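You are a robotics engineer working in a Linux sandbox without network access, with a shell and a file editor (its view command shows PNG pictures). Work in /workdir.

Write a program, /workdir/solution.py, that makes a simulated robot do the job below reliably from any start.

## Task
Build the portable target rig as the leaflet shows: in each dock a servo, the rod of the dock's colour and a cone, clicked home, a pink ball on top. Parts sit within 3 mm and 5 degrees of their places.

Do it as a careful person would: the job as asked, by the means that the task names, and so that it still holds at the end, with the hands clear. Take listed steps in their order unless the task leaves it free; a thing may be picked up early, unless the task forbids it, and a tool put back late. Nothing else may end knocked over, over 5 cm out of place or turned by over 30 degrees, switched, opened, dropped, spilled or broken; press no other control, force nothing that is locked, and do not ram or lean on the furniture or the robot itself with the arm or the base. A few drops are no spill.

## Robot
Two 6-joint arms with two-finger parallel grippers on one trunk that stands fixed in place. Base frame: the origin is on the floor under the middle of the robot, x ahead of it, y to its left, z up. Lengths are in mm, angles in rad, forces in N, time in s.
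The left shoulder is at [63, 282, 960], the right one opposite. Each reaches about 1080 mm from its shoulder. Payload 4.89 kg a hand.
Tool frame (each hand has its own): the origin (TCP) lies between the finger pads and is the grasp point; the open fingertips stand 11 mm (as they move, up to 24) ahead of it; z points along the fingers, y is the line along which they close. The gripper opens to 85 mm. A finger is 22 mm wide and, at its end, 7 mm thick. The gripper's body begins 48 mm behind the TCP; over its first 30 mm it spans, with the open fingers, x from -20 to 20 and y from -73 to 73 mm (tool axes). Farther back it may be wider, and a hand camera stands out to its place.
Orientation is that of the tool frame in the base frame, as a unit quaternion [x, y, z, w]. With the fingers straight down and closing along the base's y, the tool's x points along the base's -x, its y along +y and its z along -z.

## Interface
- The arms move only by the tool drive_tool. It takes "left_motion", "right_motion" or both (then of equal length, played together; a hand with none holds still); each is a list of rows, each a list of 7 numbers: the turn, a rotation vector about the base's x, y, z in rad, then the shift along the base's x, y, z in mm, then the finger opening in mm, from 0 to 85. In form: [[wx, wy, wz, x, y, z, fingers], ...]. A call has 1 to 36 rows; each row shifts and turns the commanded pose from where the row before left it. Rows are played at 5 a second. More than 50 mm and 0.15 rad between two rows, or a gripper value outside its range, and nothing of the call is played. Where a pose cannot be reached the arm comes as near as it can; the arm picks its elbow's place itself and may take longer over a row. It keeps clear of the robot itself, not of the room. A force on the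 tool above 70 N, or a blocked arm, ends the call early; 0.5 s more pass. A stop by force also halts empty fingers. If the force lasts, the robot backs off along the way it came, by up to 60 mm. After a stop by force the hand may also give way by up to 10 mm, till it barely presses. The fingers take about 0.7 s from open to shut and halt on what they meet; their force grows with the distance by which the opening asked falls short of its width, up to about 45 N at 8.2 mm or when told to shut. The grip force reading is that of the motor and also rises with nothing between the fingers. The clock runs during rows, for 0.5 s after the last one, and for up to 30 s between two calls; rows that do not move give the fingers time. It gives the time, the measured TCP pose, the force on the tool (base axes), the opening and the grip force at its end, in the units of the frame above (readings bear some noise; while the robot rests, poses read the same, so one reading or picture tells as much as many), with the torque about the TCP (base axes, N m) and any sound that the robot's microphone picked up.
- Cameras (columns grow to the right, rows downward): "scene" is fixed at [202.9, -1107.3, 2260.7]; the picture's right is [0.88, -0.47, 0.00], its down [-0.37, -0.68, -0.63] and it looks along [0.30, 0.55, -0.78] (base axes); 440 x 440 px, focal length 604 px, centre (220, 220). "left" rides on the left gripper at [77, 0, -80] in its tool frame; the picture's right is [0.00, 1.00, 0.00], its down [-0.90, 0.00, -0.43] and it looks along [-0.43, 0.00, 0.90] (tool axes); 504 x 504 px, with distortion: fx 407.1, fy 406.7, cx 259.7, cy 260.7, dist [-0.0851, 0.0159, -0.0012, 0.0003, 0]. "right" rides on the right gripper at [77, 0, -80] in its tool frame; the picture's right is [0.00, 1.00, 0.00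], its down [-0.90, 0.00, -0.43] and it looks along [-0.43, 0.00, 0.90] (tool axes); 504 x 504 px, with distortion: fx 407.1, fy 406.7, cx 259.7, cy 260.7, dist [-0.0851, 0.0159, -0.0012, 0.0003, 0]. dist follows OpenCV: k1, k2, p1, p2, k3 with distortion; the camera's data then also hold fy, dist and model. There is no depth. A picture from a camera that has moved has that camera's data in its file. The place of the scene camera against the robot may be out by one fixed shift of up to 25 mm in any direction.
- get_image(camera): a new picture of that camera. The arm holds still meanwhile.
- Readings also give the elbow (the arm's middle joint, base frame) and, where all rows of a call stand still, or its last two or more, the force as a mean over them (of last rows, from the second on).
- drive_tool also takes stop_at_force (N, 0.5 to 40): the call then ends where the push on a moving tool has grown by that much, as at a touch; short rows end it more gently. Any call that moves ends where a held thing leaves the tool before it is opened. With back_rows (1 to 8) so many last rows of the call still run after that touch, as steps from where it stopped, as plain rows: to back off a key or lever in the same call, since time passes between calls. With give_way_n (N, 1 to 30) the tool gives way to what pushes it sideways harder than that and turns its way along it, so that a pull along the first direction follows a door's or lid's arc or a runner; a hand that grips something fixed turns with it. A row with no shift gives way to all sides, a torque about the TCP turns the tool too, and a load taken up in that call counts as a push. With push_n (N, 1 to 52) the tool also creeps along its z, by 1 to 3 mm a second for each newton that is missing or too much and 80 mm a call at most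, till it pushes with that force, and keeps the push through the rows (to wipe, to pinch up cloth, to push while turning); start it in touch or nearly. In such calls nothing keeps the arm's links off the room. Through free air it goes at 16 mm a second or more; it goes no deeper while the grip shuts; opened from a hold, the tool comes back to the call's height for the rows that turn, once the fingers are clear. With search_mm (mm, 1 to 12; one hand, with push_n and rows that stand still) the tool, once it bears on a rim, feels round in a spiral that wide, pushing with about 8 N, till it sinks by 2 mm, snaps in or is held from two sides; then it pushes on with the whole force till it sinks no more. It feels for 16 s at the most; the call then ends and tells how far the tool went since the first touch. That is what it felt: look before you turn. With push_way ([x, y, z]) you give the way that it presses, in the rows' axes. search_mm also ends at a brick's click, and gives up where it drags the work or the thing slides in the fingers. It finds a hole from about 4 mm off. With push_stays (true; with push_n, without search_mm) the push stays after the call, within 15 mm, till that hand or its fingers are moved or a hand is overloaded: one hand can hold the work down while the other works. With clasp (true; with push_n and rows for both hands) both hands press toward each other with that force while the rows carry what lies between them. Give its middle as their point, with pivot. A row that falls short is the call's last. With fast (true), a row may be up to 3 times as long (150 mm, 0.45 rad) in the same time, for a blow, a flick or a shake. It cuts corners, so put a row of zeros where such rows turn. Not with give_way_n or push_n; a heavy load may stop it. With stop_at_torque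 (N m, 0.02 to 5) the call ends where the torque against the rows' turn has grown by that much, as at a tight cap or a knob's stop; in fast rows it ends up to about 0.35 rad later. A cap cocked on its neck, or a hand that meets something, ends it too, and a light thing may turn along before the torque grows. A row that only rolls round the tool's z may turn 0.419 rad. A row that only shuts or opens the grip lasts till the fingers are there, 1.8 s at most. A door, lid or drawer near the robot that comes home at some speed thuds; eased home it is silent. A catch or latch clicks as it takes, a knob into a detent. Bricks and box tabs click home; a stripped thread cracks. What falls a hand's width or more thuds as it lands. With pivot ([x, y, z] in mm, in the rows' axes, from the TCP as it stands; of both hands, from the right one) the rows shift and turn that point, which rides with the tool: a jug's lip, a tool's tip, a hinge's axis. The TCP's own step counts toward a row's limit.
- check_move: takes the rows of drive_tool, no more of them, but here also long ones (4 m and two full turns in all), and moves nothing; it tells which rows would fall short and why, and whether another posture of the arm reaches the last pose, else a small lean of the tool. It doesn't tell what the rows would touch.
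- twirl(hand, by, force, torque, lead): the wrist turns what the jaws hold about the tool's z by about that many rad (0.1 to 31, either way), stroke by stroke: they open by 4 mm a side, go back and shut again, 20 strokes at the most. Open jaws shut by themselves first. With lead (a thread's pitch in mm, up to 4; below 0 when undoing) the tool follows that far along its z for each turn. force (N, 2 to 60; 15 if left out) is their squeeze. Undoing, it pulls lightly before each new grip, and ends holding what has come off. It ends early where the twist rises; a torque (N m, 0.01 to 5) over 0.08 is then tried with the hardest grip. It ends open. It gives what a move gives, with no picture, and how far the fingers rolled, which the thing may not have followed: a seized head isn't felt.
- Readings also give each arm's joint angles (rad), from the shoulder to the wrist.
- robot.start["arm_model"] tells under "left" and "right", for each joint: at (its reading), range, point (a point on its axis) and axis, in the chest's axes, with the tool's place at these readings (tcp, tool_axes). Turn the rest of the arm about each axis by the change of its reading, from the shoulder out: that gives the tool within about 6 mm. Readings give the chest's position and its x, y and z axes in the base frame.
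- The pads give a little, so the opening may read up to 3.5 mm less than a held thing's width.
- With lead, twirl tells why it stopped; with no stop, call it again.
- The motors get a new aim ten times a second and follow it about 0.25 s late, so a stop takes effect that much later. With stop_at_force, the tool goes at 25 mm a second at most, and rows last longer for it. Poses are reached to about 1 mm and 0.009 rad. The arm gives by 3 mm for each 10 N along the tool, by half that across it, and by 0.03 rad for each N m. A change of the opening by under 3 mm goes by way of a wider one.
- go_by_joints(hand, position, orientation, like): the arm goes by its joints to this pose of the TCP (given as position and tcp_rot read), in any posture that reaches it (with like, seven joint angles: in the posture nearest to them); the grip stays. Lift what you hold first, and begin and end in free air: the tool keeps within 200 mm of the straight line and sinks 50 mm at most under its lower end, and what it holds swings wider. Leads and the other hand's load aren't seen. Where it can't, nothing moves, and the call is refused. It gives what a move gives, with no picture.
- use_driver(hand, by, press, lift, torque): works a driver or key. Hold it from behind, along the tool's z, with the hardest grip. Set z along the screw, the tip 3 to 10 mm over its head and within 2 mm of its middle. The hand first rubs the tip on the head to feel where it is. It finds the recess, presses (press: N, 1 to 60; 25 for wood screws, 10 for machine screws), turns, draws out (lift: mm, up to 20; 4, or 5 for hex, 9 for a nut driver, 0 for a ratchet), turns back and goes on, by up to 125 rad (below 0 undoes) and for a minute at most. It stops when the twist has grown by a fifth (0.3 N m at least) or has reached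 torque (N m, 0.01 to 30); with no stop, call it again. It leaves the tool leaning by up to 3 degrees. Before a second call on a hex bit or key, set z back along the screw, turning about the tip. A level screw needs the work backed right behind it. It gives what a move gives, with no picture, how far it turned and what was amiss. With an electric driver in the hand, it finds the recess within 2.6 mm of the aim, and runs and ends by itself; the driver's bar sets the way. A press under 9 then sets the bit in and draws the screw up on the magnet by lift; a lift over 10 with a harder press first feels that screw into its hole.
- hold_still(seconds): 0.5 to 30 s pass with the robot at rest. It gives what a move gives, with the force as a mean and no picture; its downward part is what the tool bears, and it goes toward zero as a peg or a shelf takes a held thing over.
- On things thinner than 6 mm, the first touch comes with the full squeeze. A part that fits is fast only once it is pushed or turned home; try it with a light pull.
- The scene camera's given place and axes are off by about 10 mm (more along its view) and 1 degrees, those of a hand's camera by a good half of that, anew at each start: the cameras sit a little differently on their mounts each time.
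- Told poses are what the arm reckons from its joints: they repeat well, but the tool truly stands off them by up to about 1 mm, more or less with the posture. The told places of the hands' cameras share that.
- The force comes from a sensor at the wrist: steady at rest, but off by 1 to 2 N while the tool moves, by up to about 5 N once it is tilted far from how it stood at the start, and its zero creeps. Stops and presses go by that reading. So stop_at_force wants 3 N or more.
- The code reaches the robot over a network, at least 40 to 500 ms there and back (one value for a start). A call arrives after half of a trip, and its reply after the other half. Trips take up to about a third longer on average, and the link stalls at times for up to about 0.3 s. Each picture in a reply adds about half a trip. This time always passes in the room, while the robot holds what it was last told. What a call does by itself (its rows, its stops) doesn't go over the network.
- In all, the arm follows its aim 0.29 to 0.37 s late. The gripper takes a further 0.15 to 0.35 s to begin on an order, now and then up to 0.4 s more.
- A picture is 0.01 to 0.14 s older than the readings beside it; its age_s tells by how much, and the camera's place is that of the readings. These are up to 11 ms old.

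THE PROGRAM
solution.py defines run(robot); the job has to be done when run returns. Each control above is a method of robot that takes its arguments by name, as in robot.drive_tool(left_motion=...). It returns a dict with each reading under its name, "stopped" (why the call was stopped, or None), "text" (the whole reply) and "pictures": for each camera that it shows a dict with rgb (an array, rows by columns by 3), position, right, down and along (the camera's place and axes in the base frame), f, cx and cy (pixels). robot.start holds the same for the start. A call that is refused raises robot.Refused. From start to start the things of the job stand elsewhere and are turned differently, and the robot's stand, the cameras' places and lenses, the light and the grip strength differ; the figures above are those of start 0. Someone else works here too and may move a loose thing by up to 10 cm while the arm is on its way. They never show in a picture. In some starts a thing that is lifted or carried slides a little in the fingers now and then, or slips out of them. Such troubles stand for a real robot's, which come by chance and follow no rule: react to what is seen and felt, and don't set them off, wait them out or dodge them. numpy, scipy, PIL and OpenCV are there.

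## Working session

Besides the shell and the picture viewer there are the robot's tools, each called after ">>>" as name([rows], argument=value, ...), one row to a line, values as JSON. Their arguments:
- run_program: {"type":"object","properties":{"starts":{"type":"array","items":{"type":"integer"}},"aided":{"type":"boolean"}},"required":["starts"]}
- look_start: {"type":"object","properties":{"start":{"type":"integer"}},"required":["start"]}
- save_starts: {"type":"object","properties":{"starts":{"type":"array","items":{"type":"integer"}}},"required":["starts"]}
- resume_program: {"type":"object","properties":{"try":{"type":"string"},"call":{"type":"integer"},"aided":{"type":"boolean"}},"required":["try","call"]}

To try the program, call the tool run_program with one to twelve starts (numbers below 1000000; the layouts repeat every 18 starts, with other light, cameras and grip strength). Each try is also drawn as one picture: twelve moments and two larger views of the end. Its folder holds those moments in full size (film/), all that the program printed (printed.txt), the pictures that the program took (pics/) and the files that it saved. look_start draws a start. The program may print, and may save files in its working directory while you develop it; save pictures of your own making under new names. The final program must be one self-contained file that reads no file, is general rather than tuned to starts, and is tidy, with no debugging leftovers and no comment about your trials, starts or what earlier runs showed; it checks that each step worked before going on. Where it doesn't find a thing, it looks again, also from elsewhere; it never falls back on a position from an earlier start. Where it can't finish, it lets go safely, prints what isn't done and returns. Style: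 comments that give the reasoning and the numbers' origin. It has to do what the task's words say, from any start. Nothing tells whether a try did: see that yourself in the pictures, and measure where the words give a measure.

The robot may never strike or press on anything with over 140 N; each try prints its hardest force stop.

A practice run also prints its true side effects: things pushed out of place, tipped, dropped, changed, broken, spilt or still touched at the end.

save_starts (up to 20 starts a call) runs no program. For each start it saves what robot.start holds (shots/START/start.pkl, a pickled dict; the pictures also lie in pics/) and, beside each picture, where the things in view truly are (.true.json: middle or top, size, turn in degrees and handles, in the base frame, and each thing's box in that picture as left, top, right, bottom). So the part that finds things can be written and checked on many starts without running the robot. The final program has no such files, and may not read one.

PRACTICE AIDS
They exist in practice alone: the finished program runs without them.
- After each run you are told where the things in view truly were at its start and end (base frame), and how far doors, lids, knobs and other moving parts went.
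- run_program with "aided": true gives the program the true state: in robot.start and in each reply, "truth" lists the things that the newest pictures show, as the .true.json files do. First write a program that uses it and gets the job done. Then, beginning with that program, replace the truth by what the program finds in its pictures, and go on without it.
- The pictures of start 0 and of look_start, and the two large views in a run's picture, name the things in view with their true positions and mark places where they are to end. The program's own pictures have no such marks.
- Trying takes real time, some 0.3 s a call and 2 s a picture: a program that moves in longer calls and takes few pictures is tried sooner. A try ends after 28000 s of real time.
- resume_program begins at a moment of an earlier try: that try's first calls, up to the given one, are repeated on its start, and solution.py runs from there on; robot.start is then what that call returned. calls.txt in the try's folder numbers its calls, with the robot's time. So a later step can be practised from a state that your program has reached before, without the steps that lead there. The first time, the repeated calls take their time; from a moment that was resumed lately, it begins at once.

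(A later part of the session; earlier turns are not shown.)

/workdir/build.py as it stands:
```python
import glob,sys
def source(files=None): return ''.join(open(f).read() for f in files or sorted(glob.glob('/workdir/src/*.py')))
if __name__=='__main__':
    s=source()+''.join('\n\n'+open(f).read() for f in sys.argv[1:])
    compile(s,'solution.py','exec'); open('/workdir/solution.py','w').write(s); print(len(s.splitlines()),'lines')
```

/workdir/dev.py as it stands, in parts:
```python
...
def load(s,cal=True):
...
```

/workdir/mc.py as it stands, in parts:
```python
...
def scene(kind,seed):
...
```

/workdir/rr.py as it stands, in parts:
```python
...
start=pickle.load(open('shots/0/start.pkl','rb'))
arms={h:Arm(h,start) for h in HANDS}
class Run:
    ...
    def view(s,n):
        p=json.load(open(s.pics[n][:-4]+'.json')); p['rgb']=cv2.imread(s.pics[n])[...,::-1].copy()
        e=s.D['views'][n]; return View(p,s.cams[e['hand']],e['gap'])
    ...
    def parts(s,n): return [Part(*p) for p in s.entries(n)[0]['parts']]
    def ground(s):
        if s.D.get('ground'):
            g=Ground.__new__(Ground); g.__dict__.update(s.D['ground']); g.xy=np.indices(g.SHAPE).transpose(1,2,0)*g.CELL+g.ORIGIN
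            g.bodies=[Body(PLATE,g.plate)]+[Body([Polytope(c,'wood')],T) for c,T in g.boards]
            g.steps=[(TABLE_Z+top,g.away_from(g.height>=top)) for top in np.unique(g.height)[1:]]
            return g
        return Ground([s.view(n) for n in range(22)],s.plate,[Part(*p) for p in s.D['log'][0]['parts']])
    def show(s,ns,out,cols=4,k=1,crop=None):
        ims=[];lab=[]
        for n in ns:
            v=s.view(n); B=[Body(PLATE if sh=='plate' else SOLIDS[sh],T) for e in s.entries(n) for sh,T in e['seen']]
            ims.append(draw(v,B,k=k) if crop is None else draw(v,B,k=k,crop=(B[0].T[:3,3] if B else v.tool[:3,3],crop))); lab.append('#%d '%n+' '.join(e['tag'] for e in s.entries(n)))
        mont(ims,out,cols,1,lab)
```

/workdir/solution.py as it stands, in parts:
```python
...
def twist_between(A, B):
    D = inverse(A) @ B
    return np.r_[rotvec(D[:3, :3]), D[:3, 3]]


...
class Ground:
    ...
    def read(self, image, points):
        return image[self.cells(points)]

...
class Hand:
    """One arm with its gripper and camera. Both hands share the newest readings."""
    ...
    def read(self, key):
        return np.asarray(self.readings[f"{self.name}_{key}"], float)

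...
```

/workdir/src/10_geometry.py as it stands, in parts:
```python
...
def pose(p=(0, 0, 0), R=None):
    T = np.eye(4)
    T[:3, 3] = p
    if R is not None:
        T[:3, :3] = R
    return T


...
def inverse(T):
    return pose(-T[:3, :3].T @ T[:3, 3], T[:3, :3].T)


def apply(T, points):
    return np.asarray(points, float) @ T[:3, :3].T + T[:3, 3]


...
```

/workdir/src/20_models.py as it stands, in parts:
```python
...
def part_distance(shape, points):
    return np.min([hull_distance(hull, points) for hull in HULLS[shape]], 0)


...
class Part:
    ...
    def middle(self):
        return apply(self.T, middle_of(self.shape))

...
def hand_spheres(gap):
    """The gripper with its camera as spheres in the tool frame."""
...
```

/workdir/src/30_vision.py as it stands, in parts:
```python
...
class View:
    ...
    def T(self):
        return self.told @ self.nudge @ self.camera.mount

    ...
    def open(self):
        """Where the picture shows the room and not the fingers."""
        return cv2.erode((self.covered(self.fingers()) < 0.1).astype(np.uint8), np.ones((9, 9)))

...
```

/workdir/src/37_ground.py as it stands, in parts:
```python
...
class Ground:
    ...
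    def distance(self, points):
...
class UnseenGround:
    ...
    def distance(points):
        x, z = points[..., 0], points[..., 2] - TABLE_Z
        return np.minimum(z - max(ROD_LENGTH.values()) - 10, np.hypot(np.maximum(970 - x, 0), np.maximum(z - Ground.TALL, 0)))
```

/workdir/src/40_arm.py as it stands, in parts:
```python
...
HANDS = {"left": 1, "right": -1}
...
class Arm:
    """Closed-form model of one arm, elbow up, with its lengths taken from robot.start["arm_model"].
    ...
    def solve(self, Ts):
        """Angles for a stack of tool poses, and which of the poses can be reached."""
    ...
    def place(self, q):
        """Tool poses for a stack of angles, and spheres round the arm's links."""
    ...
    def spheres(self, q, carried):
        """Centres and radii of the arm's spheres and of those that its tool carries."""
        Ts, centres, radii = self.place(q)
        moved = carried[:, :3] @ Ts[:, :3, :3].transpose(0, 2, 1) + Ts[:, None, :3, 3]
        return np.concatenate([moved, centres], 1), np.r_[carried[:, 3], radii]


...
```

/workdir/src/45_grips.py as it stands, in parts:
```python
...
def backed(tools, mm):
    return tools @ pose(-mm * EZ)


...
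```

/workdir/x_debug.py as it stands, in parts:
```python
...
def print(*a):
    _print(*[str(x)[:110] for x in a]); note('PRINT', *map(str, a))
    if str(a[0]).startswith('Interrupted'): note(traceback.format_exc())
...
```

>>> run_program(starts=[14,15,16,17])

```text
start 14: the program ran to its end; ended at 1762 s after 813 calls; force stops 0; side effects: none; picture: runs/014_start14/film.png
truly, at the start (base frame, mm): target ball middle [675.0, -64.0, 769.0], turned 103.0 degrees; target ball middle [690.0, -152.0, 769.0], turned 177.0 degrees; target ball middle [786.0, -184.0, 775.0], turned -81.0 degrees; target ball middle [707.0, -276.0, 775.0], turned -90.0 degrees; target ball middle [692.0, -511.0, 769.0], turned -153.0 degrees; target servo middle [1077.0, 290.0, 782.0], turned -22.0 degrees; red grip rod middle [857.0, 311.0, 787.0], turned -88.0 degrees; ball cone middle [934.0, -146.0, 769.0], turned -43.0 degrees; target servo middle [675.0, 397.0, 782.0], turned 155.0 degrees; blue grip rod middle [923.0, 418.0, 827.0], turned -88.0 degrees; ball cone middle [896.0, -508.0, 769.0], turned -70.0 degrees; target servo middle [916.0, 493.0, 782.0], turned -108.0 degrees; yellow grip rod middle [854.0, 381.0, 797.0], turned -88.0 degrees; ball cone middle [1057.0, -297.0, 769.0], turned -56.0 degrees; target servo middle [1012.0, 288.0, 782.0], turned -87.0 degrees; green grip rod middle [928.0, 278.0, 817.0], turned -88.0 degrees
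truly, at the end (base frame, mm): target ball middle [870.0, 105.0, 1048.0], turned 118.0 degrees; target ball middle [690.0, -152.0, 769.0], turned 177.0 degrees; target ball middle [790.0, 30.0, 988.0], turned -2.0 degrees; target ball middle [707.0, -276.0, 775.0], turned -90.0 degrees; target ball middle [870.0, -45.0, 1028.0], turned -109.0 degrees; target servo middle [870.0, 105.0, 795.0], turned -90.0 degrees; red grip rod middle [857.0, 310.0, 787.0], turned -88.0 degrees; ball cone middle [934.0, -146.0, 769.0], turned -43.0 degrees; target servo middle [870.0, -45.0, 795.0], turned 90.0 degrees; blue grip rod middle [870.0, 105.0, 902.0], turned -115.0 degrees; ball cone middle [790.0, 30.0, 939.0], turned -25.0 degrees; target servo middle [790.0, -120.0, 795.0], turned -89.0 degrees; yellow grip rod middle [790.0, 30.0, 872.0], turned -115.0 degrees; ball cone middle [1057.0, -297.0, 769.0], turned -56.0 degrees; target servo middle [790.0, 30.0, 795.0], turned -90.0 degrees; green grip rod middle [870.0, -45.0, 892.0], turned -103.0 degrees
the servo has slipped from the fingers; looking again
the white rod has slipped from the fingers; looking again
the white rod has slipped from the fingers; looking again
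the fingers did not get the white rod; looking again
Not done: the servo in the red dock, the rod in the red dock, the cone in the red dock, the ball in the red do
cpu 1506 views 330 MB 428

start 15: the program ran to its end; ended at 2578 s after 1036 calls; force stops 0; side effects: rt ball1 on the floor; picture: runs/014_start15/film.png
truly, at the start (base frame, mm): target ball middle [671.0, 43.0, 769.0], turned 66.0 degrees; target ball middle [1048.0, -142.0, 769.0], turned 151.0 degrees; target ball middle [958.0, -451.0, 769.0], turned -149.0 degrees; target ball middle [698.0, -309.0, 775.0], turned -175.0 degrees; target ball middle [861.0, -481.0, 769.0], turned 131.0 degrees; target servo middle [1042.0, 574.0, 782.0], turned -3.0 degrees; red grip rod middle [810.0, 396.0, 787.0], turned -85.0 degrees; ball cone middle [698.0, -435.0, 769.0], turned 153.0 degrees; target servo middle [641.0, 164.0, 782.0], turned -69.0 degrees; blue grip rod middle [871.0, 507.0, 827.0], turned -85.0 degrees; ball cone middle [964.0, 40.0, 769.0], turned -145.0 degrees; target servo middle [1041.0, 141.0, 782.0], turned 78.0 degrees; yellow grip rod middle [804.0, 466.0, 797.0], turned -85.0 degrees; ball cone middle [770.0, -234.0, 781.0], turned 153.0 degrees; target servo middle [684.0, 292.0, 782.0], turned -99.0 degrees; green grip rod middle [883.0, 367.0, 817.0], turned -85.0 degrees
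truly, at the end (base frame, mm): target ball middle [339.0, -97.0, 29.0], turned 60.0 degrees; target ball middle [1048.0, -142.0, 769.0], turned 151.0 degrees; target ball middle [958.0, -451.0, 769.0], turned -149.0 degrees; target ball middle [698.0, -309.0, 775.0], turned -175.0 degrees; target ball middle [861.0, -481.0, 769.0], turned 131.0 degrees; target servo middle [790.0, 80.0, 795.0], turned -90.0 degrees; red grip rod middle [790.0, 230.0, 862.0], turned -99.0 degrees; ball cone middle [698.0, -435.0, 769.0], turned 153.0 degrees; target servo middle [790.0, -70.0, 795.0], turned -90.0 degrees; blue grip rod middle [1043.0, 106.0, 746.0], turned -31.0 degrees; ball cone middle [731.0, 616.0, 769.0], turned -100.0 degrees; target servo middle [790.0, 230.0, 795.0], turned 90.0 degrees; yellow grip rod middle [790.0, 80.0, 872.0], turned -116.0 degrees; ball cone middle [770.0, -234.0, 781.0], turned 153.0 degrees; target servo middle [870.0, 5.0, 795.0], turned -90.0 degrees; green grip rod middle [870.0, 5.0, 892.0], turned -103.0 degrees
the servo has slipped from the fingers; looking again
the servo has slipped from the fingers; looking again
the servo has slipped from the fingers; looking again
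the fingers met something at the servo; looking again
the fingers met something at the servo; looking again
the fingers met something at the servo; looking again
the fingers met something at the servo; looking again
the fingers met something at the servo; looking again
the fingers met something at the servo; looking again
a blue rod is no longer in its place; looking again
the blue rod has slipped from the fingers; looking again
the fingers did not get the blue rod; looking again
the blue rod is not where it was; looking again
the fingers did not get the blue rod; looking again
the blue rod is not where it was; looking again
the fingers did not get the blue rod; looking again
the blue rod is not where it was; looking again
the fingers did not get the blue rod; looking again
the fingers did not get the blue rod; looking again
the fingers did not get the blue rod; looking again
the fingers did not get the blue rod; looking again
the fingers did not get the blue rod; looking again
the blue rod is not where it was; looking again
the fingers did not get the blue rod; looking again
the fingers did not get the blue rod; looking again
the blue rod is not where it was; looking again
the fingers did not get the blue rod; looking again
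the blue rod is not where it was; looking again
the blue rod is not where it was; looking again
the fingers did not get the blue rod; looking again
the blue rod is not where it was; looking again
the fingers did not get the blue rod; looking again
the fingers did not get the blue rod; looking again
the blue rod is not where it was; looking again
the fingers did not get the blue rod; looking again
the blue rod is not where it was; looking again
the blue rod is not where it was; looking again
the fingers did not get the blue rod; looking again
the fingers did not get the blue rod; looking again
the fingers did not get the blue rod; looking again
Not done: the cone in the red dock, the ball in the red dock, the rod in the blue dock, the cone in the blue d
cpu 267 views 309 MB 427

start 16: the program ran to its end; ended at 2316 s after 1088 calls; force stops 0; side effects: none; picture: runs/014_start16/film.png
truly, at the start (base frame, mm): target ball middle [654.0, -173.0, 769.0], turned -134.0 degrees; target ball middle [885.0, -565.0, 769.0], turned 33.0 degrees; target ball middle [783.0, -458.0, 775.0], turned -90.0 degrees; target ball middle [781.0, -574.0, 769.0], turned -62.0 degrees; target ball middle [653.0, -444.0, 769.0], turned 61.0 degrees; target servo middle [1002.0, 264.0, 782.0], turned 101.0 degrees; red grip rod middle [838.0, 299.0, 787.0], turned -101.0 degrees; ball cone middle [847.0, -248.0, 762.0], turned 0.0 degrees; target servo middle [753.0, 430.0, 782.0], turned 144.0 degrees; blue grip rod middle [927.0, 389.0, 827.0], turned -101.0 degrees; ball cone middle [760.0, -234.0, 769.0], turned -134.0 degrees; target servo middle [705.0, 357.0, 782.0], turned -62.0 degrees; yellow grip rod middle [851.0, 368.0, 797.0], turned -101.0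 degrees; ball cone middle [957.0, -135.0, 769.0], turned -12.0 degrees; target servo middle [987.0, 126.0, 782.0], turned -120.0 degrees; green grip rod middle [900.0, 251.0, 817.0], turned -101.0 degrees
truly, at the end (base frame, mm): target ball middle [790.0, 130.0, 968.0], turned -119.0 degrees; target ball middle [790.0, -20.0, 988.0], turned 63.0 degrees; target ball middle [783.0, -458.0, 775.0], turned -90.0 degrees; target ball middle [870.0, 55.0, 1048.0], turned -2.0 degrees; target ball middle [653.0, -444.0, 769.0], turned 61.0 degrees; target servo middle [790.0, 130.0, 795.0], turned 89.0 degrees; red grip rod middle [790.0, 130.0, 862.0], turned -117.0 degrees; ball cone middle [870.0, 55.0, 999.0], turned 91.0 degrees; target servo middle [790.0, -20.0, 795.0], turned 90.0 degrees; blue grip rod middle [870.0, 55.0, 902.0], turned -128.0 degrees; ball cone middle [821.0, 5.0, 766.0], turned -21.0 degrees; target servo middle [790.0, -170.0, 795.0], turned -90.0 degrees; yellow grip rod middle [790.0, -20.0, 872.0], turned -79.0 degrees; ball cone middle [790.0, -20.0, 939.0], turned -63.0 degrees; target servo middle [870.0, -95.0, 795.0], turned -90.0 degrees; green grip rod middle [870.0, -95.0, 892.0], turned -174.0 degrees
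the white rod has slipped from the fingers; looking again
the green rod has slipped from the fingers; looking again
the yellow rod has slipped from the fingers; looking again
the green rod could not be put in its place; looking again
the green rod could not be put in its place; looking again
the green rod could not be put in its place; looking again
the green rod could not be put in its place; looking again
the green rod could not be put in its place; looking again
the green rod could not be put in its place; looking again
the cone has slipped from the fingers; looking again
the cone has slipped from the fingers; looking again
the cone has slipped from the fingers; looking again
the cone is not where it was; looking again
Not done: the cone in the green dock, the ball in the green dock, the cone in the white dock, the ball in the 
cpu 297 views 393 MB 428

start 17: the program ran to its end; ended at 2954 s after 1352 calls; force stops 0; side effects: none; picture: runs/014_start17/film.png
truly, at the start (base frame, mm): target ball middle [904.0, -546.0, 769.0], turned -82.0 degrees; target ball middle [991.0, -158.0, 769.0], turned 113.0 degrees; target ball middle [778.0, -550.0, 769.0], turned 130.0 degrees; target ball middle [631.0, -215.0, 769.0], turned 92.0 degrees; target ball middle [633.0, -484.0, 769.0], turned 135.0 degrees; target servo middle [984.0, 236.0, 782.0], turned 123.0 degrees; red grip rod middle [814.0, 267.0, 787.0], turned -83.0 degrees; ball cone middle [868.0, -421.0, 779.0], turned -144.0 degrees; target servo middle [773.0, 485.0, 782.0], turned 164.0 degrees; blue grip rod middle [871.0, 379.0, 827.0], turned -83.0 degrees; ball cone middle [1045.0, 53.0, 769.0], turned -55.0 degrees; target servo middle [1062.0, 402.0, 782.0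], turned 92.0 degrees; yellow grip rod middle [806.0, 336.0, 797.0], turned -83.0 degrees; ball cone middle [849.0, -170.0, 779.0], turned 93.0 degrees; target servo middle [649.0, 137.0, 782.0], turned 73.0 degrees; green grip rod middle [888.0, 241.0, 817.0], turned -83.0 degrees
truly, at the end (base frame, mm): target ball middle [870.0, -95.0, 1028.0], turned -51.0 degrees; target ball middle [790.0, -170.0, 1008.0], turned 91.0 degrees; target ball middle [870.0, 55.0, 1048.0], turned 174.0 degrees; target ball middle [790.0, 130.0, 968.0], turned 121.0 degrees; target ball middle [790.0, -20.0, 988.0], turned 162.0 degrees; target servo middle [790.0, -20.0, 795.0], turned 90.0 degrees; red grip rod middle [790.0, 130.0, 862.0], turned -148.0 degrees; ball cone middle [790.0, -20.0, 939.0], turned -151.0 degrees; target servo middle [790.0, -170.0, 795.0], turned 90.0 degrees; blue grip rod middle [870.0, 55.0, 902.0], turned -132.0 degrees; ball cone middle [870.0, 55.0, 999.0], turned 45.0 degrees; target servo middle [870.0, -95.0, 795.0], turned 90.0 degrees; yellow grip rod middle [790.0, -20.0, 872.0], turned -131.0 degrees; ball cone middle [870.0, -95.0, 979.0], turned 100.0 degrees; target servo middle [790.0, 130.0, 795.0], turned 90.0 degrees; green grip rod middle [870.0, -95.0, 892.0], turned 160.0 degrees
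the servo has slipped from the fingers; looking again
the servo has slipped from the fingers; looking again
the green rod could not be put in its place; looking again
the green rod has slipped from the fingers; looking again
the red rod has slipped from the fingers; looking again
the green rod could not be put in its place; looking again
the green rod could not be put in its place; looking again
the green rod could not be put in its place; looking again
the green rod could not be put in its place; looking again
the green rod could not be put in its place; looking again
the green rod could not be put in its place; looking again
the green rod could not be put in its place; looking again
the green rod could not be put in its place; looking again
the green rod could not be put in its place; looking again
the green rod could not be put in its place; looking again
the green rod could not be put in its place; looking again
the green rod did not stay where it was put; looking again
the cone has slipped from the fingers; looking again
the cone has slipped from the fingers; looking again
the ball has slipped from the fingers; looking again
the ball is not where it was; looking again
The rig is built.
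cpu 321 views 493 MB 428
```

```bash
cd /workdir
L(){ grep -v -E "^\s*\S+\s+(  press|inspect|seat|after|set) " runs/014_start$1/log.txt | cut -c1-150; }
echo == 14; L 14 | grep -A12 "DROP servo" | head -24; echo; L 14 | grep -B6 -A8 "did not get" | head -24
echo == 15; L 15 | grep -A75 "DROP servo" | sed -n '1,200p' | grep -v -E "stock|held|shut" | head -70
```

```text
== 14
 241.7 DROP servo [712.4 388.5 864.0] 5 23
 246.1 PRINT the servo has slipped from the fingers; looking again
 259.9 stock 19
 338.5 stock 19
 433.6 stock 19
 465.6 move left servo(1012,288,782 l0)->yellow cost 7.7 tilt 24 w15
 471.3 take #90  0.79 [0.1 0.0 -0.0 -0.1 0.8 -0.2]
 477.9 shut 15.60 15.50
 480.0 held #91  0.63 [-0.1 -0.4 0.3 0.6 -0.4 -0.7] 15.60
 483.6 held #92  0.62 [0.0 -0.5 0.4 0.7 -0.4 -0.6] 15.60
 490.8 move left servo(1077,290,782 l0)->blue cost 10.2 tilt 32 w15
 494.5 take #94  0.76 [0.0 0.0 0.6 0.7 0.7 -0.3]
 501.0 shut 15.60 15.50

1092.0 held #210  0.78 [-0.0 -0.1 0.0 0.1 -0.1 -0.3] 8.00
1095.0 held #211  0.74 [-0.1 -0.1 0.0 0.1 -0.2 -0.3] 8.00
1103.6 move left white(825,29,758 l93)->[732.0 400.0 746.5] cost 21.1 tilt -105 w8
1111.7 take #213  0.60 [1.3 -0.8 -0.0 0.3 0.5 1.5]
1118.5   felt [-0.4 0.2 -2.8] [-0.5 1.0 1.5]
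1120.1 shut 0.00 8
1123.6 PRINT the fingers did not get the white rod; looking again
1140.9 found white [823.2 26.7 747.8] 91.90
1140.9 stock 19
1235.9 stock 19
1330.6 stock 19
1362.5 move left cone(684,279,768 l0)->blue cost 3.7 tilt 24 w48
1366.8 take #262  0.86 [-0.0 -0.0 -0.0 0.4 1.6 -0.1]
1373.6 shut 47.90 48.80
1376.1 held #263  0.88 [0.3 -0.0 -0.0 0.5 0.3 0.3] 47.90
== 15
 273.7 DROP servo [786.2 80.1 834.8] 11 15
 279.2 PRINT the servo has slipped from the fingers; looking again
 295.6 found servo [676.7 93.6 753.6] 89.72
 469.9 move left servo(1040,140,782 l0)->yellow cost 4.5 tilt 40 w47
 476.1 take #90  0.81 [0.0 0.0 -1.0 -0.1 0.1 -0.6]
 480.7   met None [-0.1 -0.3 0.2 0.8 -1.3 0.7] [-0.1 2.0 -0.3]
 491.7 DROP servo [917.6 116.5 847.0] 2 10
 497.0 PRINT the servo has slipped from the fingers; looking again
 516.2 found servo [1007.3 226.5 764.3] 90.13
 690.3 move left servo(1041,574,782 l0)->yellow cost 4.8 tilt 32 w26
 696.3 take #141  0.77 [0.0 0.0 0.4 0.0 0.5 -0.7]
 701.0   met None [0.2 -0.1 0.3 -2.0 -0.1 0.1] [0.0 1.9 0.3]
 727.3 move right servo(676,93,753 l89)->blue cost 11.9 tilt 45 w47
 735.7 take #145  0.67 [-1.8 0.1 0.7 -0.2 -1.2 -0.4]
 754.8 DROP servo [778.8 155.9 919.5] 28 36
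 760.2 PRINT the servo has slipped from the fingers; looking again
 780.8 found servo [899.8 117.5 768.1] 89.96
 780.8 found ball [1023.8 -122.3 783.3] 0.00
 780.8 move left servo(1007,226,764 l90)->red cost 18.9 tilt 56 w15
 793.5 take #153  0.71 [0.3 -0.2 -1.6 -0.4 0.1 -0.6]
 797.9   met None [0.9 -0.1 0.5 6.2 -5.0 -9.5] [0.5 1.8 -0.8]
 801.1 PRINT the fingers met something at the servo; looking again
 816.4 found servo [1007.7 226.6 764.3] 90.08
 824.4 move left servo(1007,226,764 l90)->red cost 22.8 tilt 56 w15
 830.8 take #156  0.67 [0.1 -0.1 -1.7 -0.6 -0.5 -0.4]
 835.2   met None [0.7 -0.2 0.4 6.8 -5.6 -9.8] [0.5 2.1 -1.1]
 838.4 PRINT the fingers met something at the servo; looking again
 857.6 found servo [1007.6 226.3 764.0] 89.90
 867.1 move left servo(1007,226,764 l89)->red cost 27.7 tilt 56 w15
 873.6 take #160  0.72 [-0.0 -0.4 -0.6 -0.3 -0.4 -0.1]
 878.2   met None [0.8 -0.2 0.1 5.6 -5.4 -8.5] [1.0 2.2 -0.5]
 881.4 PRINT the fingers met something at the servo; looking again
 897.1 found servo [1007.6 226.7 764.3] 90.13
 905.2 move left servo(1007,226,764 l90)->red cost 30.7 tilt 56 w15
 911.9 take #163  0.69 [0.2 -0.2 -1.9 -0.6 -0.5 -0.4]
 916.4   met None [0.6 -0.0 0.6 5.0 -4.4 -8.5] [0.8 1.8 -0.7]
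 919.6 PRINT the fingers met something at the servo; looking again
 934.2 found servo [1007.9 226.0 764.1] 90.14
 934.2 move left servo(1007,226,764 l90)->red cost 37.1 tilt 56 w15
 944.1 take #166  0.75 [0.1 -0.1 -0.6 -0.5 -0.6 0.1]
 948.5   met None [0.7 -0.3 0.4 5.9 -4.1 -8.9] [0.7 1.9 -1.1]
 951.7 PRINT the fingers met something at the servo; looking again
 966.9 found servo [1007.3 226.6 764.3] 90.32
 974.8 move left servo(1007,226,764 l90)->red cost 39.4 tilt 56 w15
 981.2 take #169  0.66 [0.3 0.0 -1.7 -0.6 -0.2 -0.2]
 985.6   met None [0.7 -0.2 0.8 5.5 -4.5 -8.3] [0.7 2.2 -0.8]
 988.9 PRINT the fingers met something at the servo; looking again
1003.4 found servo [1007.8 226.2 764.1] 90.20
1003.4 move left servo(1007,226,764 l90)->red cost 45.3 tilt 56 w15
1012.9 take #172  0.70 [0.2 0.0 -0.5 -0.6 -0.6 0.0]
1036.9 move NUDGE left servo[899.8 117.5 768.1] by [64.9 -4.2 0.0] cost -12.1
1103.7 found servo [937.0 114.0 759.0] 101.77
1125.1 move NUDGE left servo[937.0 114.0 759.0] by [-17.6 17.7 0.0] cost -12.1
1166.8 found servo [921.3 128.5 763.5] 89.93
1175.0 move left servo(921,128,763 l89)->[708.0 352.0 753.4] cost 13.1 tilt 105 w47
1181.3 take #184  0.56 [0.5 0.1 0.2 -0.1 0.8 -0.4]
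1207.3 move left servo(706,352,752 l89)->blue cost 12.4 tilt 45 w47
1212.4 take #188  0.56 [2.9 0.2 0.0 0.0 2.0 -1.2]
1238.7 move left white(877,436,806 l0)->white cost 4.5 tilt 32 w8
1244.5 take #192  0.73 [-0.0 -0.0 0.0 -0.2 0.2 -0.2]
1244.5 PRINT a blue rod is no longer in its place; looking again
1259.0 found blue [878.6 500.7 825.6] 7.45
1259.0 move left white(877,437,806 l0)->white cost 4.4 tilt 24 w8
1266.7 take #197  0.77 [0.0 0.0 0.0 0.0 0.2 -0.1]
1292.3 move left green(883,367,816 l0)->green cost 4.4 tilt 24 w8
1297.1 take #201  0.74 [0.0 -0.0 0.0 0.1 0.2 0.0]
```

```bash
cd /workdir; grep -h -E "  ! " runs/014_start1[4-7]/log.txt | grep -v thud | cut -c1-220 | head; grep -h "  met" runs/014_start1[4-7]/log.txt | cut -c1-120 | grep -v -E " (9[0-9]{2}|8[0-9]{2}|797)\.[0-9] .*-[89]\.[0-9]\]" | head -30; cat > t3.py <<'E'
from rr import *
for name,ns in (('014_start15',[153,156,160,172,90,141]),('013_start12',[42])):
    R=Run(name)
    for n in ns:
        v=R.view(n); h=R.D['views'][n]['hand']; T=backed(v.tool,-70)
        q,ok=arms[h].solve(np.array([v.tool,T])); print(n,h,T[:3,3],q[0],q[1],ok,q[1,1:4].sum())
print(start['arm_model']['left']['range'],start['arm_model']['left']['at'])
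E
python3 t3.py
```

```text
1047.4   ! left [865.9 -42.8 917.2] stopped in row 4 (left hand): it sank and bears again, or is held from two sides; the commanded pose is now th {} snap
1075.3   ! left [786.2 32.4 900.1] stopped in row 4 (left hand): it sank and bears again, or is held from two sides; the commanded pose is now th {} snap
1288.4   ! left [785.6 -67.8 899.4] stopped in row 4 (left hand): it sank and bears again, or is held from two sides; the commanded pose is now th {} snap
 377.4   ! right [771.5 -175.8 871.0] stopped in row 4 (right hand): it sank and bears again, or is held from two sides; the commanded pose is now t {} snap
 559.3   ! left [865.5 55.1 938.3] stopped in row 4 (left hand): it sank and bears again, or is held from two sides; the commanded pose is now th {} snap
1530.1   ! left [851.2 -85.6 939.8] stopped in row 4 (left hand): it sank and bears again, or is held from two sides; the commanded pose is now th {} snap
1774.9   ! right [859.5 51.3 1030.6] stopped in row 4 (right hand): it sank and bears again, or is held from two sides; the commanded pose is now t {} snap
1808.6   ! right [777.1 -24.2 968.9] stopped in row 4 (right hand): it sank and bears again, or is held from two sides; the commanded pose is now t {} snap
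 289.2   ! left [788.9 -164.6 829.5] stopped in row 28 (left hand): the held thing left the tool; the commanded pose is now the measured one {} None
 836.4   ! left [866.3 56.3 939.8] stopped in row 4 (left hand): it sank and bears again, or is held from two sides; the commanded pose is now th {} snap
 191.9   met None [-0.1 -0.3 -0.1 -2.0 0.1 0.1] [-0.3 1.4 1.3]
 480.7   met None [-0.1 -0.3 0.2 0.8 -1.3 0.7] [-0.1 2.0 -0.3]
 701.0   met None [0.2 -0.1 0.3 -2.0 -0.1 0.1] [0.0 1.9 0.3]
1329.5   met None [0.0 -0.2 -0.2 -0.1 -1.7 0.6] [0.8 1.8 0.5]
2355.7   met None [0.2 0.1 -0.4 0.8 1.9 -0.4] [0.9 2.3 0.9]
 111.5   met None [0.1 -0.4 -0.1 -1.3 0.6 1.1] [-1.0 -0.7 0.2]
 288.0   met None [0.1 0.2 0.1 -0.8 0.3 -1.3] [-1.7 -1.6 -0.6]
 446.1   met None [-0.1 0.1 -0.2 -1.3 0.7 1.0] [-1.8 -0.9 0.0]
1755.7   met None [0.1 -0.2 0.1 0.8 1.2 0.5] [0.2 -0.2 0.4]
 156.9   met None [-0.2 0.2 -0.2 -0.9 -1.3 -0.4] [0.3 0.7 -0.2]
 391.0   met None [-0.1 -0.1 0.3 -0.9 -2.0 -0.2] [0.6 1.5 -0.4]
 498.9   met None [0.2 -0.3 0.3 -1.3 0.7 -0.2] [-1.0 -0.3 0.4]
 849.0   met None [-0.2 -0.2 0.0 0.1 -1.5 0.3] [-0.3 1.3 -0.5]
 902.0   met None [0.3 0.0 0.1 -1.2 -0.6 0.9] [-0.3 0.1 1.0]
1174.2   met None [-0.2 -0.3 0.3 -1.6 -0.7 1.3] [0.2 -0.1 -0.2]
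1786.9   met None [0.1 -0.2 -0.1 -1.2 -0.9 -0.3] [0.3 0.3 -0.3]
1909.5   met None [-0.1 -0.1 0.2 -1.5 0.0 -0.4] [0.0 0.6 0.2]
2498.9   met None [0.3 -0.3 0.2 0.4 -1.0 -1.0] [0.1 0.0 0.7]
2583.2   met None [0.3 0.0 0.1 -1.1 0.8 -1.1] [0.3 -0.5 0.1]
2661.7   met None [-0.2 0.1 0.0 -1.7 0.0 0.1] [1.7 2.7 0.0]
2816.6   met None [-0.3 0.0 0.1 -1.3 -0.3 0.9] [-0.2 0.1 -0.1]
153 left [1004.94  272.14  777.66] [ 0.18  1.21  0.6   0.1  -0.63 -1.33] [ 0.14  1.33  0.5   0.13 -0.62 -1.39] [ True  True] 1.9621749924492897
156 left [1004.27  272.83  778.08] [ 0.18  1.21  0.6   0.09 -0.63 -1.34] [ 0.14  1.33  0.5   0.13 -0.62 -1.39] [ True  True] 1.9573442802621808
160 left [1004.37  271.8   777.28] [ 0.18  1.18  0.66  0.12 -0.63 -1.34] [ 0.14  1.31  0.55  0.16 -0.62 -1.4 ] [ True  True] 2.0198331870250685
172 left [1004.02  272.1   777.22] [ 0.18  1.19  0.64  0.11 -0.63 -1.33] [ 0.14  1.32  0.54  0.14 -0.62 -1.39] [ True  True] 1.9978224976773231
90 left [1035.02  141.77  790.83] [-0.14  1.11  0.95  0.69 -0.03  0.03] [-0.14  1.32  0.65  0.69 -0.03  0.03] [ True  True] 2.663975096040536
141 left [1033.59  574.97  786.37] [ 0.36  1.06  0.94  0.52 -0.22  0.37] [ 0.35  1.25  0.72  0.52 -0.21  0.35] [ True  True] 2.490748793970293
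42 left [980.18  52.25 792.38] [-0.28  1.09  0.88  0.55  0.1  -0.16] [-0.27  1.28  0.66  0.55  0.1  -0.16] [ True  True] 2.486532588707669
[[-2.96706, 2.96706], [-1.65806, 1.95477], [0.0, 0.0], [0.03491, 2.86234], [-1.15192, 4.76475], [-2.96706, 2.96706], [-3.05433, 3.05433]] [-0.01885, 0.31625, 0.0, 1.51128, 1.82788, 1.57062, -0.01868]
```

```bash
cd /workdir; cat > t3.py <<'E'
from rr import *
for name,ns in (('014_start15',[153,160,172,90,141]),('013_start12',[42])):
    R=Run(name); G=R.ground()
    for n in ns:
        v=R.view(n); h=R.D['views'][n]['hand']; T=backed(v.tool,-70); arm=arms[h]
        q,ok=arm.solve(T[None]); sp=hand_spheres(v.gap); c,r=arm.spheres(q,sp); c=c[0]; k=len(sp)
        out=[]
        for p in R.parts(n):
            d=part_distance(p.shape,apply(inverse(p.T),c))-r
            if d.min()<25: out.append((p.shape,p.middle.round(),'%.1f'%d.min(),int(d.argmin()-k)))
        d=G.distance(c)-r
        print(n,out,'ground hand %.1f arm %.1f'%(d[:k].min(),d[k:].min()),d[k:].argmin(),c[k+d[k:].argmin()])
        if n==153: print(np.c_[c[k:],r[k:]][[0,2,3,13,14,18,19,23,24,27]])
print(start['arm_model']['left']['point'],start['arm_model']['left']['axis'],start['arm_model']['left']['tcp'])
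E
python3 t3.py; ls runs/014_start15/film; python3 -c "
from rr import *
R=Run('014_start15'); R.show([153,154,172,192],'/tmp/a.png',4)"
```

```text
153 [('blue', array([871., 507., 826.]), '4.6', 15)] ground hand 8.0 arm 67.3 27 [973.32 369.19 916.26]
[[ 468.84  476.34 1061.03   66.  ]
 [ 487.1   343.55 1061.03   66.  ]
 [ 468.84  476.34 1061.03   48.  ]
 [ 843.98  527.93  959.68   48.  ]
 [ 841.06  549.17  959.68   48.  ]
 [ 862.24  395.14  959.68   48.  ]
 [ 842.59  392.44  957.09   47.  ]
 [ 960.46  408.65  972.63   47.  ]
 [ 956.78  419.93  988.74   47.  ]
 [ 973.32  369.19  916.26   47.  ]]
160 [('blue', array([871., 507., 826.]), '3.7', 15), ('green', array([883., 367., 816.]), '25.0', 18)] ground hand 7.3 arm 71.2 27 [969.12 368.2  915.46]
172 [('blue', array([871., 507., 826.]), '4.1', 15)] ground hand 7.3 arm 71.2 27 [970.37 368.84 915.56]
90 [('green', array([883., 367., 816.]), '15.8', 14)] ground hand 30.2 arm 95.8 19 [791.45 183.   900.35]
141 [('blue', array([871., 507., 826.]), '21.1', 18)] ground hand 22.0 arm 124.7 19 [807.85 547.1  932.28]
42 [('green', array([836., 182., 816.]), '15.6', 15)] ground hand 31.6 arm 128.0 19 [753.21  89.72 934.18]
[[60.0, 420.0, 0.0], [62.6, 282.0, 0.0], [62.6, 282.0, 0.0], [192.3, 415.5, 403.9], [571.4, 422.6, 304.4], [573.8, 295.6, 304.4], [673.8, 297.5, 204.4]] [[0.0, 0.0, -1.0], [-0.0188, 0.9998, 0.0], [0.0, 0.0, 0.0], [-0.0188, 0.9998, 0.0], [0.0188, -0.9998, 0.0], [0.9998, 0.0188, 0.0003], [-0.0003, 0.0002, 1.0]] [673.8, 297.5, 62.3]
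00_0s.png
01_47s.png
02_132s.png
03_233s.png
04_364s.png
05_569s.png
06_928s.png
07_1150s.png
08_1417s.png
09_1748s.png
10_2158s.png
11_2578s.png
```

View /tmp/a.png

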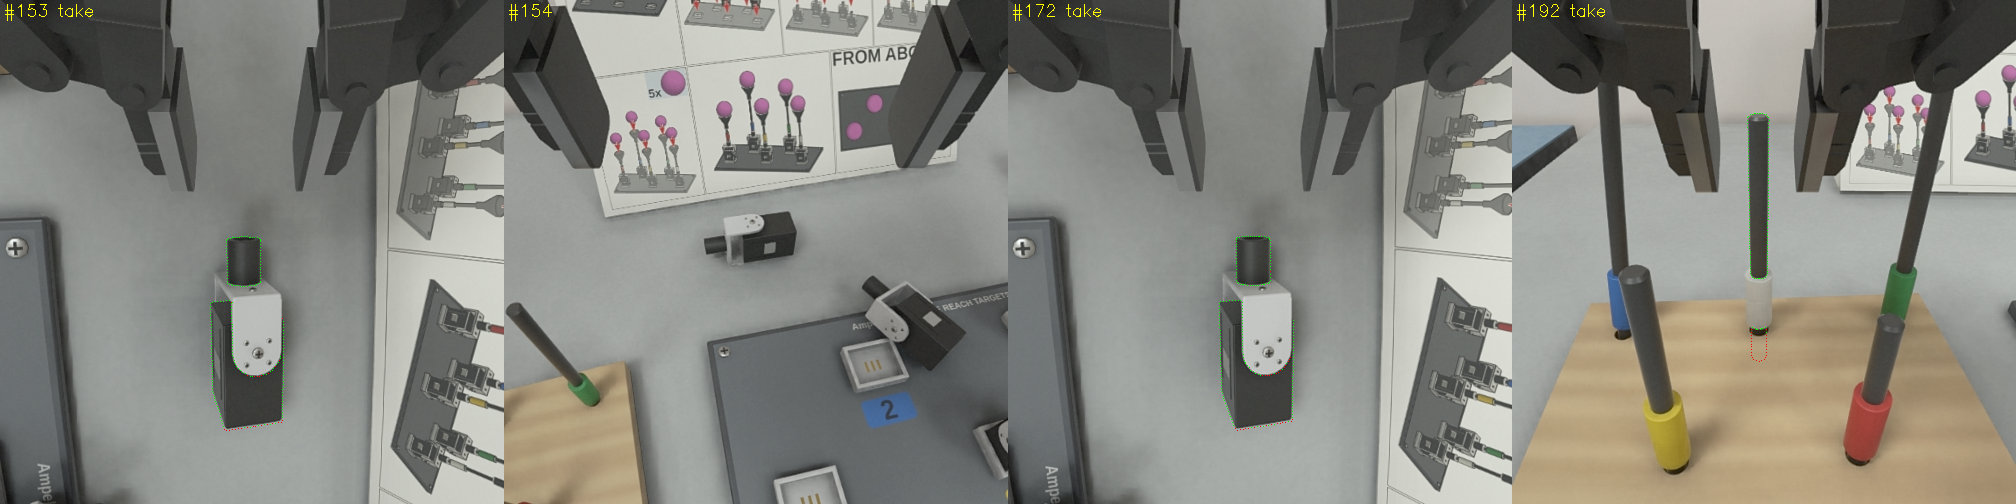

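```bash
cd /workdir; cat > t3.py <<'E'
from rr import *
ims=[]
for s in (0,5):
    st=pickle.load(open(f'shots/{s}/start.pkl','rb')); P=st['pictures']['scene']; k=4
    im=cv2.resize(np.asarray(P['rgb'],np.uint8),None,fx=k,fy=k,interpolation=cv2.INTER_CUBIC)
    A=np.array([P[x] for x in('right','down','along')]); 
    for h in HANDS:
        arm=Arm(h,st); T=pose(st[h+'_position'],Rotation.from_quat(st[h+'_tcp_rot']).as_matrix())
        q,_=arm.solve(T[None]); _,c,r=arm.place(q)
        for p,rr_ in zip(c[0],r):
            d=A@(p-P['position']); u=(d[:2]/d[2]*P['f']+(P['cx'],P['cy'])+.5)*k
            cv2.circle(im,tuple(int(x) for x in u),int(rr_/d[2]*P['f']*k),(255,0,0),1)
    ims.append(im[200:1250,0:1000])
cv2.imwrite('/tmp/a.png',np.hstack(ims)[...,::-1])
E
python3 t3.py
```

```text
(no output)
```

View /tmp/a.png

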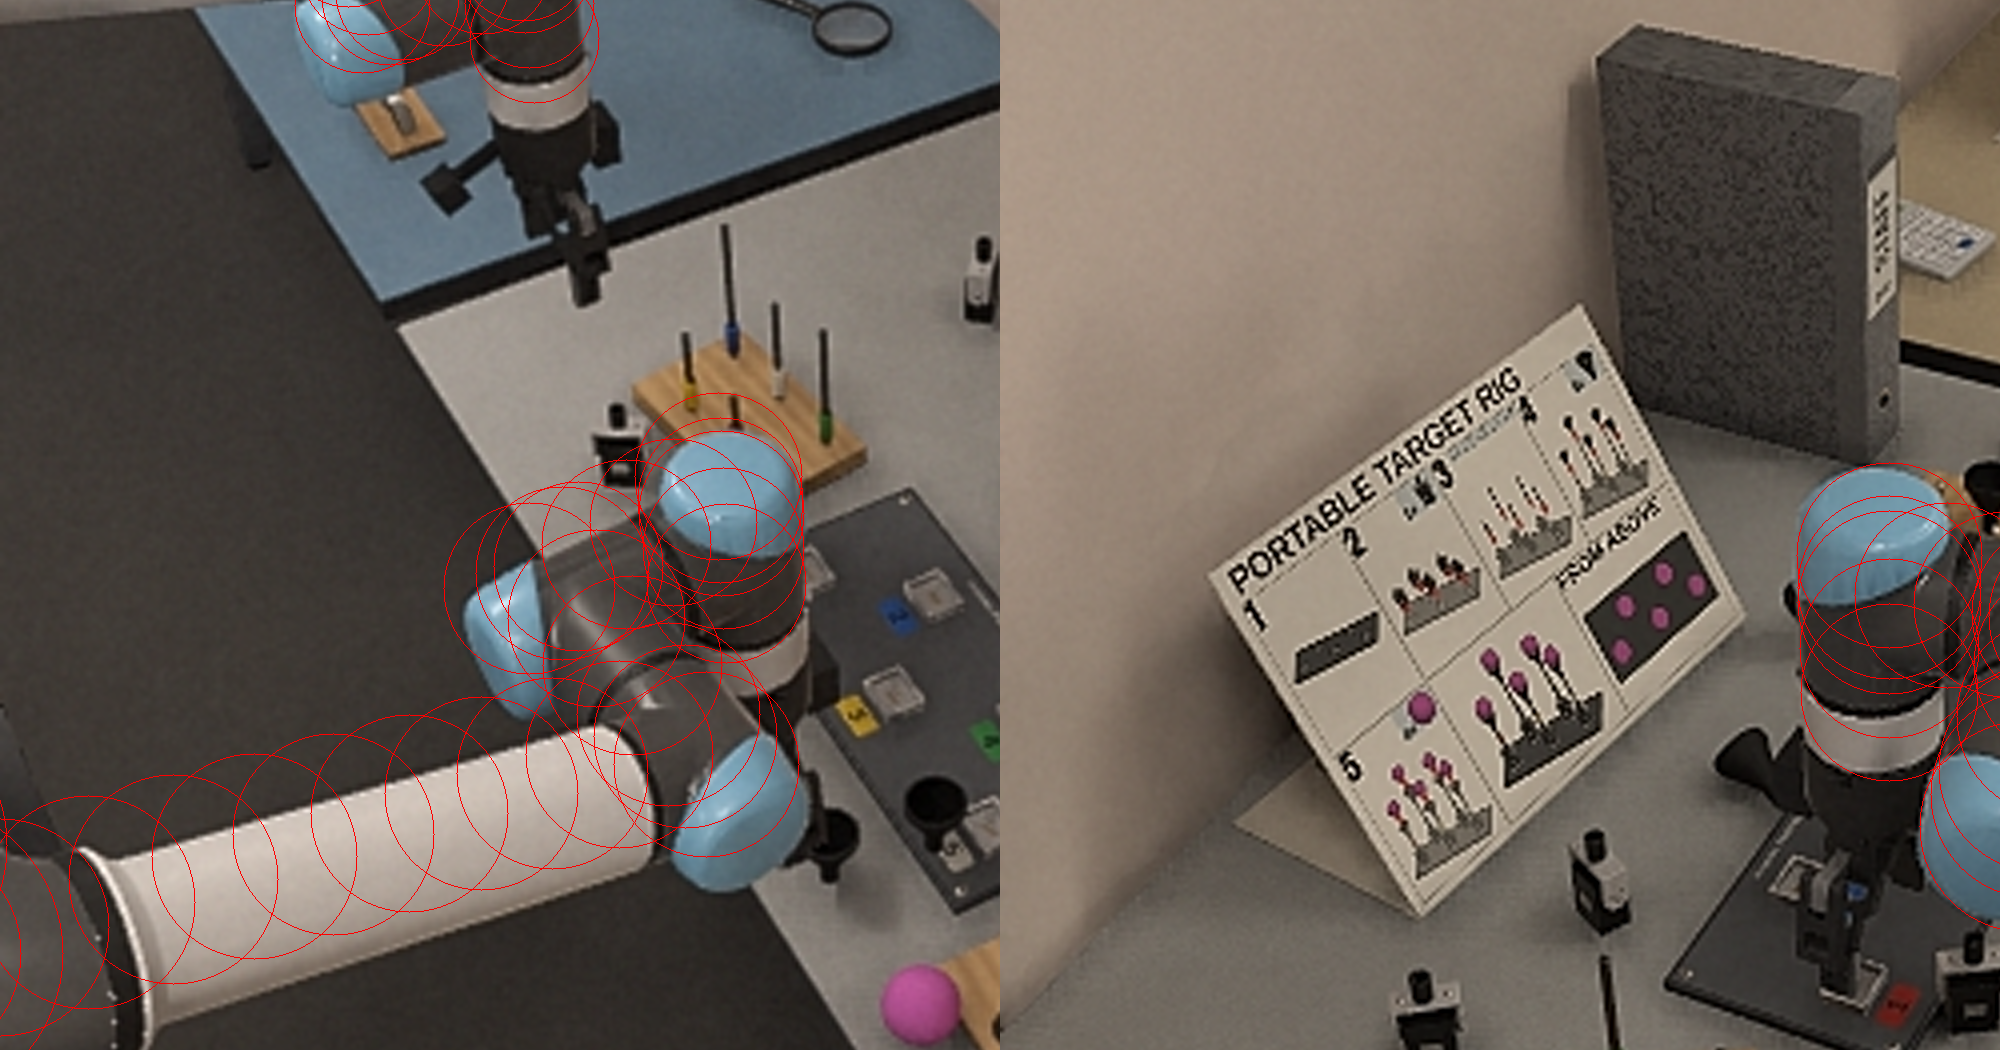

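```bash
cd /workdir; grep -E " 79[2-8]\.[0-9] " runs/014_start15/calls.txt; cp solution.py /tmp/sol_keep.py; cat > x_t.py <<'E'
def run(robot):
    st = pickle.loads(START)
    hand = Hand.__new__(Hand); hand.name = 'left'; hand.robot = robot; hand.readings = dict(robot.start); hand.opening = hand.gap; hand.clicked = False
    T0 = hand.tool
    for k in range(8):
        r = robot.drive_tool(left_motion=[[0, 0, 0, *map(float, T0[:3, 2] * 5), hand.opening]] * 2 + [[0] * 6 + [hand.opening]] * 2)
        hand.readings.update(r)
        print(k, np.round(twist_between(backed(T0, -10 * (k + 1)), hand.tool)[3:], 1), r['stopped'], r['left_force'], [x for x in r if x not in st and x not in ('stopped', 'text', 'pictures')])
        if k == 6: print(r['text'][:600]); robot.get_image(camera='scene')
E
python3 - <<'E'
import pickle
st=pickle.load(open('shots/0/start.pkl','rb')); s=open('x_t.py').read()
open('x_t.py','w').write('import pickle\nSTART=%r\n'%pickle.dumps(list(st))+s)
E
python3 build.py x_t.py
```

```text
382 793.5 s drive_tool
383 793.7 s get_image
384 797.9 s drive_tool
2196 lines
```

>>> resume_program(try="014_start15", call=383)

```text
start 15: the program ran to its end; ended at 807 s after 9 calls; force stops 0; side effects: rt ball1 on the floor; rt rod2 is still touched; rt servo3 is still touched; picture: runs/015_start15/film.png
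truly, at the start (base frame, mm): target ball middle [671.0, 43.0, 769.0], turned 66.0 degrees; target ball middle [1048.0, -142.0, 769.0], turned 151.0 degrees; target ball middle [958.0, -451.0, 769.0], turned -149.0 degrees; target ball middle [698.0, -309.0, 775.0], turned -175.0 degrees; target ball middle [861.0, -481.0, 769.0], turned 131.0 degrees; target servo middle [1042.0, 574.0, 782.0], turned -3.0 degrees; red grip rod middle [810.0, 396.0, 787.0], turned -85.0 degrees; ball cone middle [698.0, -435.0, 769.0], turned 153.0 degrees; target servo middle [641.0, 164.0, 782.0], turned -69.0 degrees; blue grip rod middle [871.0, 507.0, 827.0], turned -85.0 degrees; ball cone middle [964.0, 40.0, 769.0], turned -145.0 degrees; target servo middle [1041.0, 141.0, 782.0], turned 78.0 degrees; yellow grip rod middle [804.0, 466.0, 797.0], turned -85.0 degrees; ball cone middle [770.0, -234.0, 781.0], turned 153.0 degrees; target servo middle [684.0, 292.0, 782.0], turned -99.0 degrees; green grip rod middle [883.0, 367.0, 817.0], turned -85.0 degrees
truly, at the end (base frame, mm): target ball middle [339.0, -97.0, 29.0], turned 60.0 degrees; target ball middle [1048.0, -142.0, 769.0], turned 151.0 degrees; target ball middle [958.0, -451.0, 769.0], turned -149.0 degrees; target ball middle [698.0, -309.0, 775.0], turned -175.0 degrees; target ball middle [861.0, -481.0, 769.0], turned 131.0 degrees; target servo middle [790.0, 80.0, 795.0], turned -90.0 degrees; ball cone middle [698.0, -435.0, 769.0], turned 153.0 degrees; target servo middle [790.0, -70.0, 795.0], turned -90.0 degrees; blue grip rod middle [874.0, 501.0, 827.0], turned -85.0 degrees; ball cone middle [731.0, 616.0, 769.0], turned -100.0 degrees; target servo middle [1008.0, 226.0, 764.0],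 turned 109.0 degrees; yellow grip rod middle [804.0, 466.0, 797.0], turned -85.0 degrees; ball cone middle [770.0, -234.0, 781.0], turned 153.0 degrees; target servo middle [870.0, 5.0, 795.0], turned -90.0 degrees; ball cone middle [870.0, -313.0, 779.0], turned -47.0 degrees; target servo middle [899.0, 118.0, 768.0], turned 117.0 degrees
0 [ 0.1  0.4 -0.4] None [0.4, 2.0, -0.7] ['left_mean force', 'right_mean force', "left joints allow a turn about the tool's z of"]
1 [-0.1 -0.1 -0. ] None [0.5, 1.9, -0.3] ['left_mean force', 'right_mean force', "left joints allow a turn about the tool's z of"]
2 [ 0.2  0.4 -0.5] None [0.3, 1.9, -0.3] ['left_mean force', 'right_mean force', "left joints allow a turn about the tool's z of"]
3 [-0.   0.6 -0.3] None [0.8, 1.8, -0.7] ['left_mean force', 'right_mean force', "left joints allow a turn about the tool's z of"]
4 [ 0.5  0.  -0.1] None [0.4, 1.6, -0.7] ['left_mean force', 'right_mean force', "left joints allow a turn about the tool's z of"]
5 [-0.1  0.2 -0.5] None [0.8, 1.8, -0.6] ['left_mean force', 'right_mean force', "left joints allow a turn about the tool's z of"]
6 [ 4.8 -3.  -7.9] None [0.7, 2.0, -0.7] ['left_mean force', 'right_mean force', "left joints allow a turn about the tool's z of", 'the left forearm leant on something, up to 28 N']
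t: 805.1
left_position: [1005.9, 272.4, 787.1]
left_tcp_rot: [-0.642, 0.7, -0.287, -0.125]
left_force: [0.7, 2.0, -0.7]
left_mean force: [0.73, 2.01, -0.7]
left_wrist_torque: [-0.38, 0.03, -0.1]
left_finger_gap: 31.6
left_gripper_force: 0.1
left_joint angles: [-0.138, 1.319, 0.0, 0.506, 1.967, 0.948, 1.391]
left_elbow: [469.0, 468.9, 1064.8]
right_position: [469.0, -450.6, 1099.4]
right_tcp_rot: [0.001, 1.0, -0.002, -0.002]
right_force: [0.8, -0.4, 1.0]
right_mean force: [0.76, -0.47, 0.77]
right_wrist_torque: [0.07, 0.1, 0.0]
right_finger_gap: 85.2
right_gripper_force: 0.0
right_joint angles:
7 [  9.4  -7.5 -14.7] None [1.0, 2.0, -0.6] ['left_mean force', 'right_mean force', "left joints allow a turn about the tool's z of", 'the left forearm leant on something, up to 54 N', 'hardest press of base, trunk or arm so far']
```

```bash
cd /workdir
python3 - <<'E'
import json,glob
for s in range(18):
    f=glob.glob(f'/workdir/shots/{s}/pics/*scene.true.json')
    T=json.load(open(f[0])); T=T if isinstance(T,list) else T.get('things',T)
    b=[t for t in T if 'blue' in t['name']]
    if s==0: print(b)
    print(s,[ (t.get('middle') or t.get('centre')) for t in b],end='; ')
E
cat truth.py
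```

```text
[{'name': 'blue grip rod', 'centre': [855.0, 390.0, 827.0], 'size': [13.0, 13.0, 170.0], 'yaw': -82.0, 'tilt': 0, 'foot_top_z': [742.0, 912.0], 'box': [180, 106, 185, 140]}]
0 [[855.0, 390.0, 827.0]]; 1 [[901.0, 380.0, 827.0]]; 2 [[873.0, 375.0, 827.0]]; 3 [[907.0, 499.0, 827.0]]; 4 [[877.0, 481.0, 827.0]]; 5 [[820.0, 507.0, 827.0]]; 6 [[937.0, 377.0, 827.0]]; 7 [[844.0, 332.0, 827.0]]; 8 [[920.0, 484.0, 827.0]]; 9 [[842.0, 412.0, 827.0]]; 10 [[975.0, 334.0, 827.0]]; 11 [[890.0, 400.0, 827.0]]; 12 [[830.0, 321.0, 827.0]]; 13 [[945.0, 313.0, 827.0]]; 14 [[923.0, 418.0, 827.0]]; 15 [[871.0, 507.0, 827.0]]; 16 [[927.0, 389.0, 827.0]]; 17 [[871.0, 379.0, 827.0]]; import json
def truth(s):
    out={}
    for c in ('scene','right','left'):
        for t in json.load(open(f'shots/{s}/pics/000_{c}.true.json'))['things']:
            out[(t['name'],tuple(t['centre']))]=t
    return sorted(out.values(),key=lambda t:(t['name'],t['centre'][1]))
if __name__=='__main__':
    for s in range(18):
        T=truth(s)
        print('start',s)
        for n in ('servo','cone','target ball','rod'):
            print('  ',n,' '.join('%s(%d,%d,%d|%d%s)'%(t['name'][:3] if n=='rod' else '',*t['centre'],t['yaw'],(' T%d'%t['tilt'] if t['tilt'] else '')) for t in T if n in t['name']))
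        print('  other',[t['name'] for t in T if not any(n in t['name'] for n in ('servo','cone','target ball','rod'))])
```

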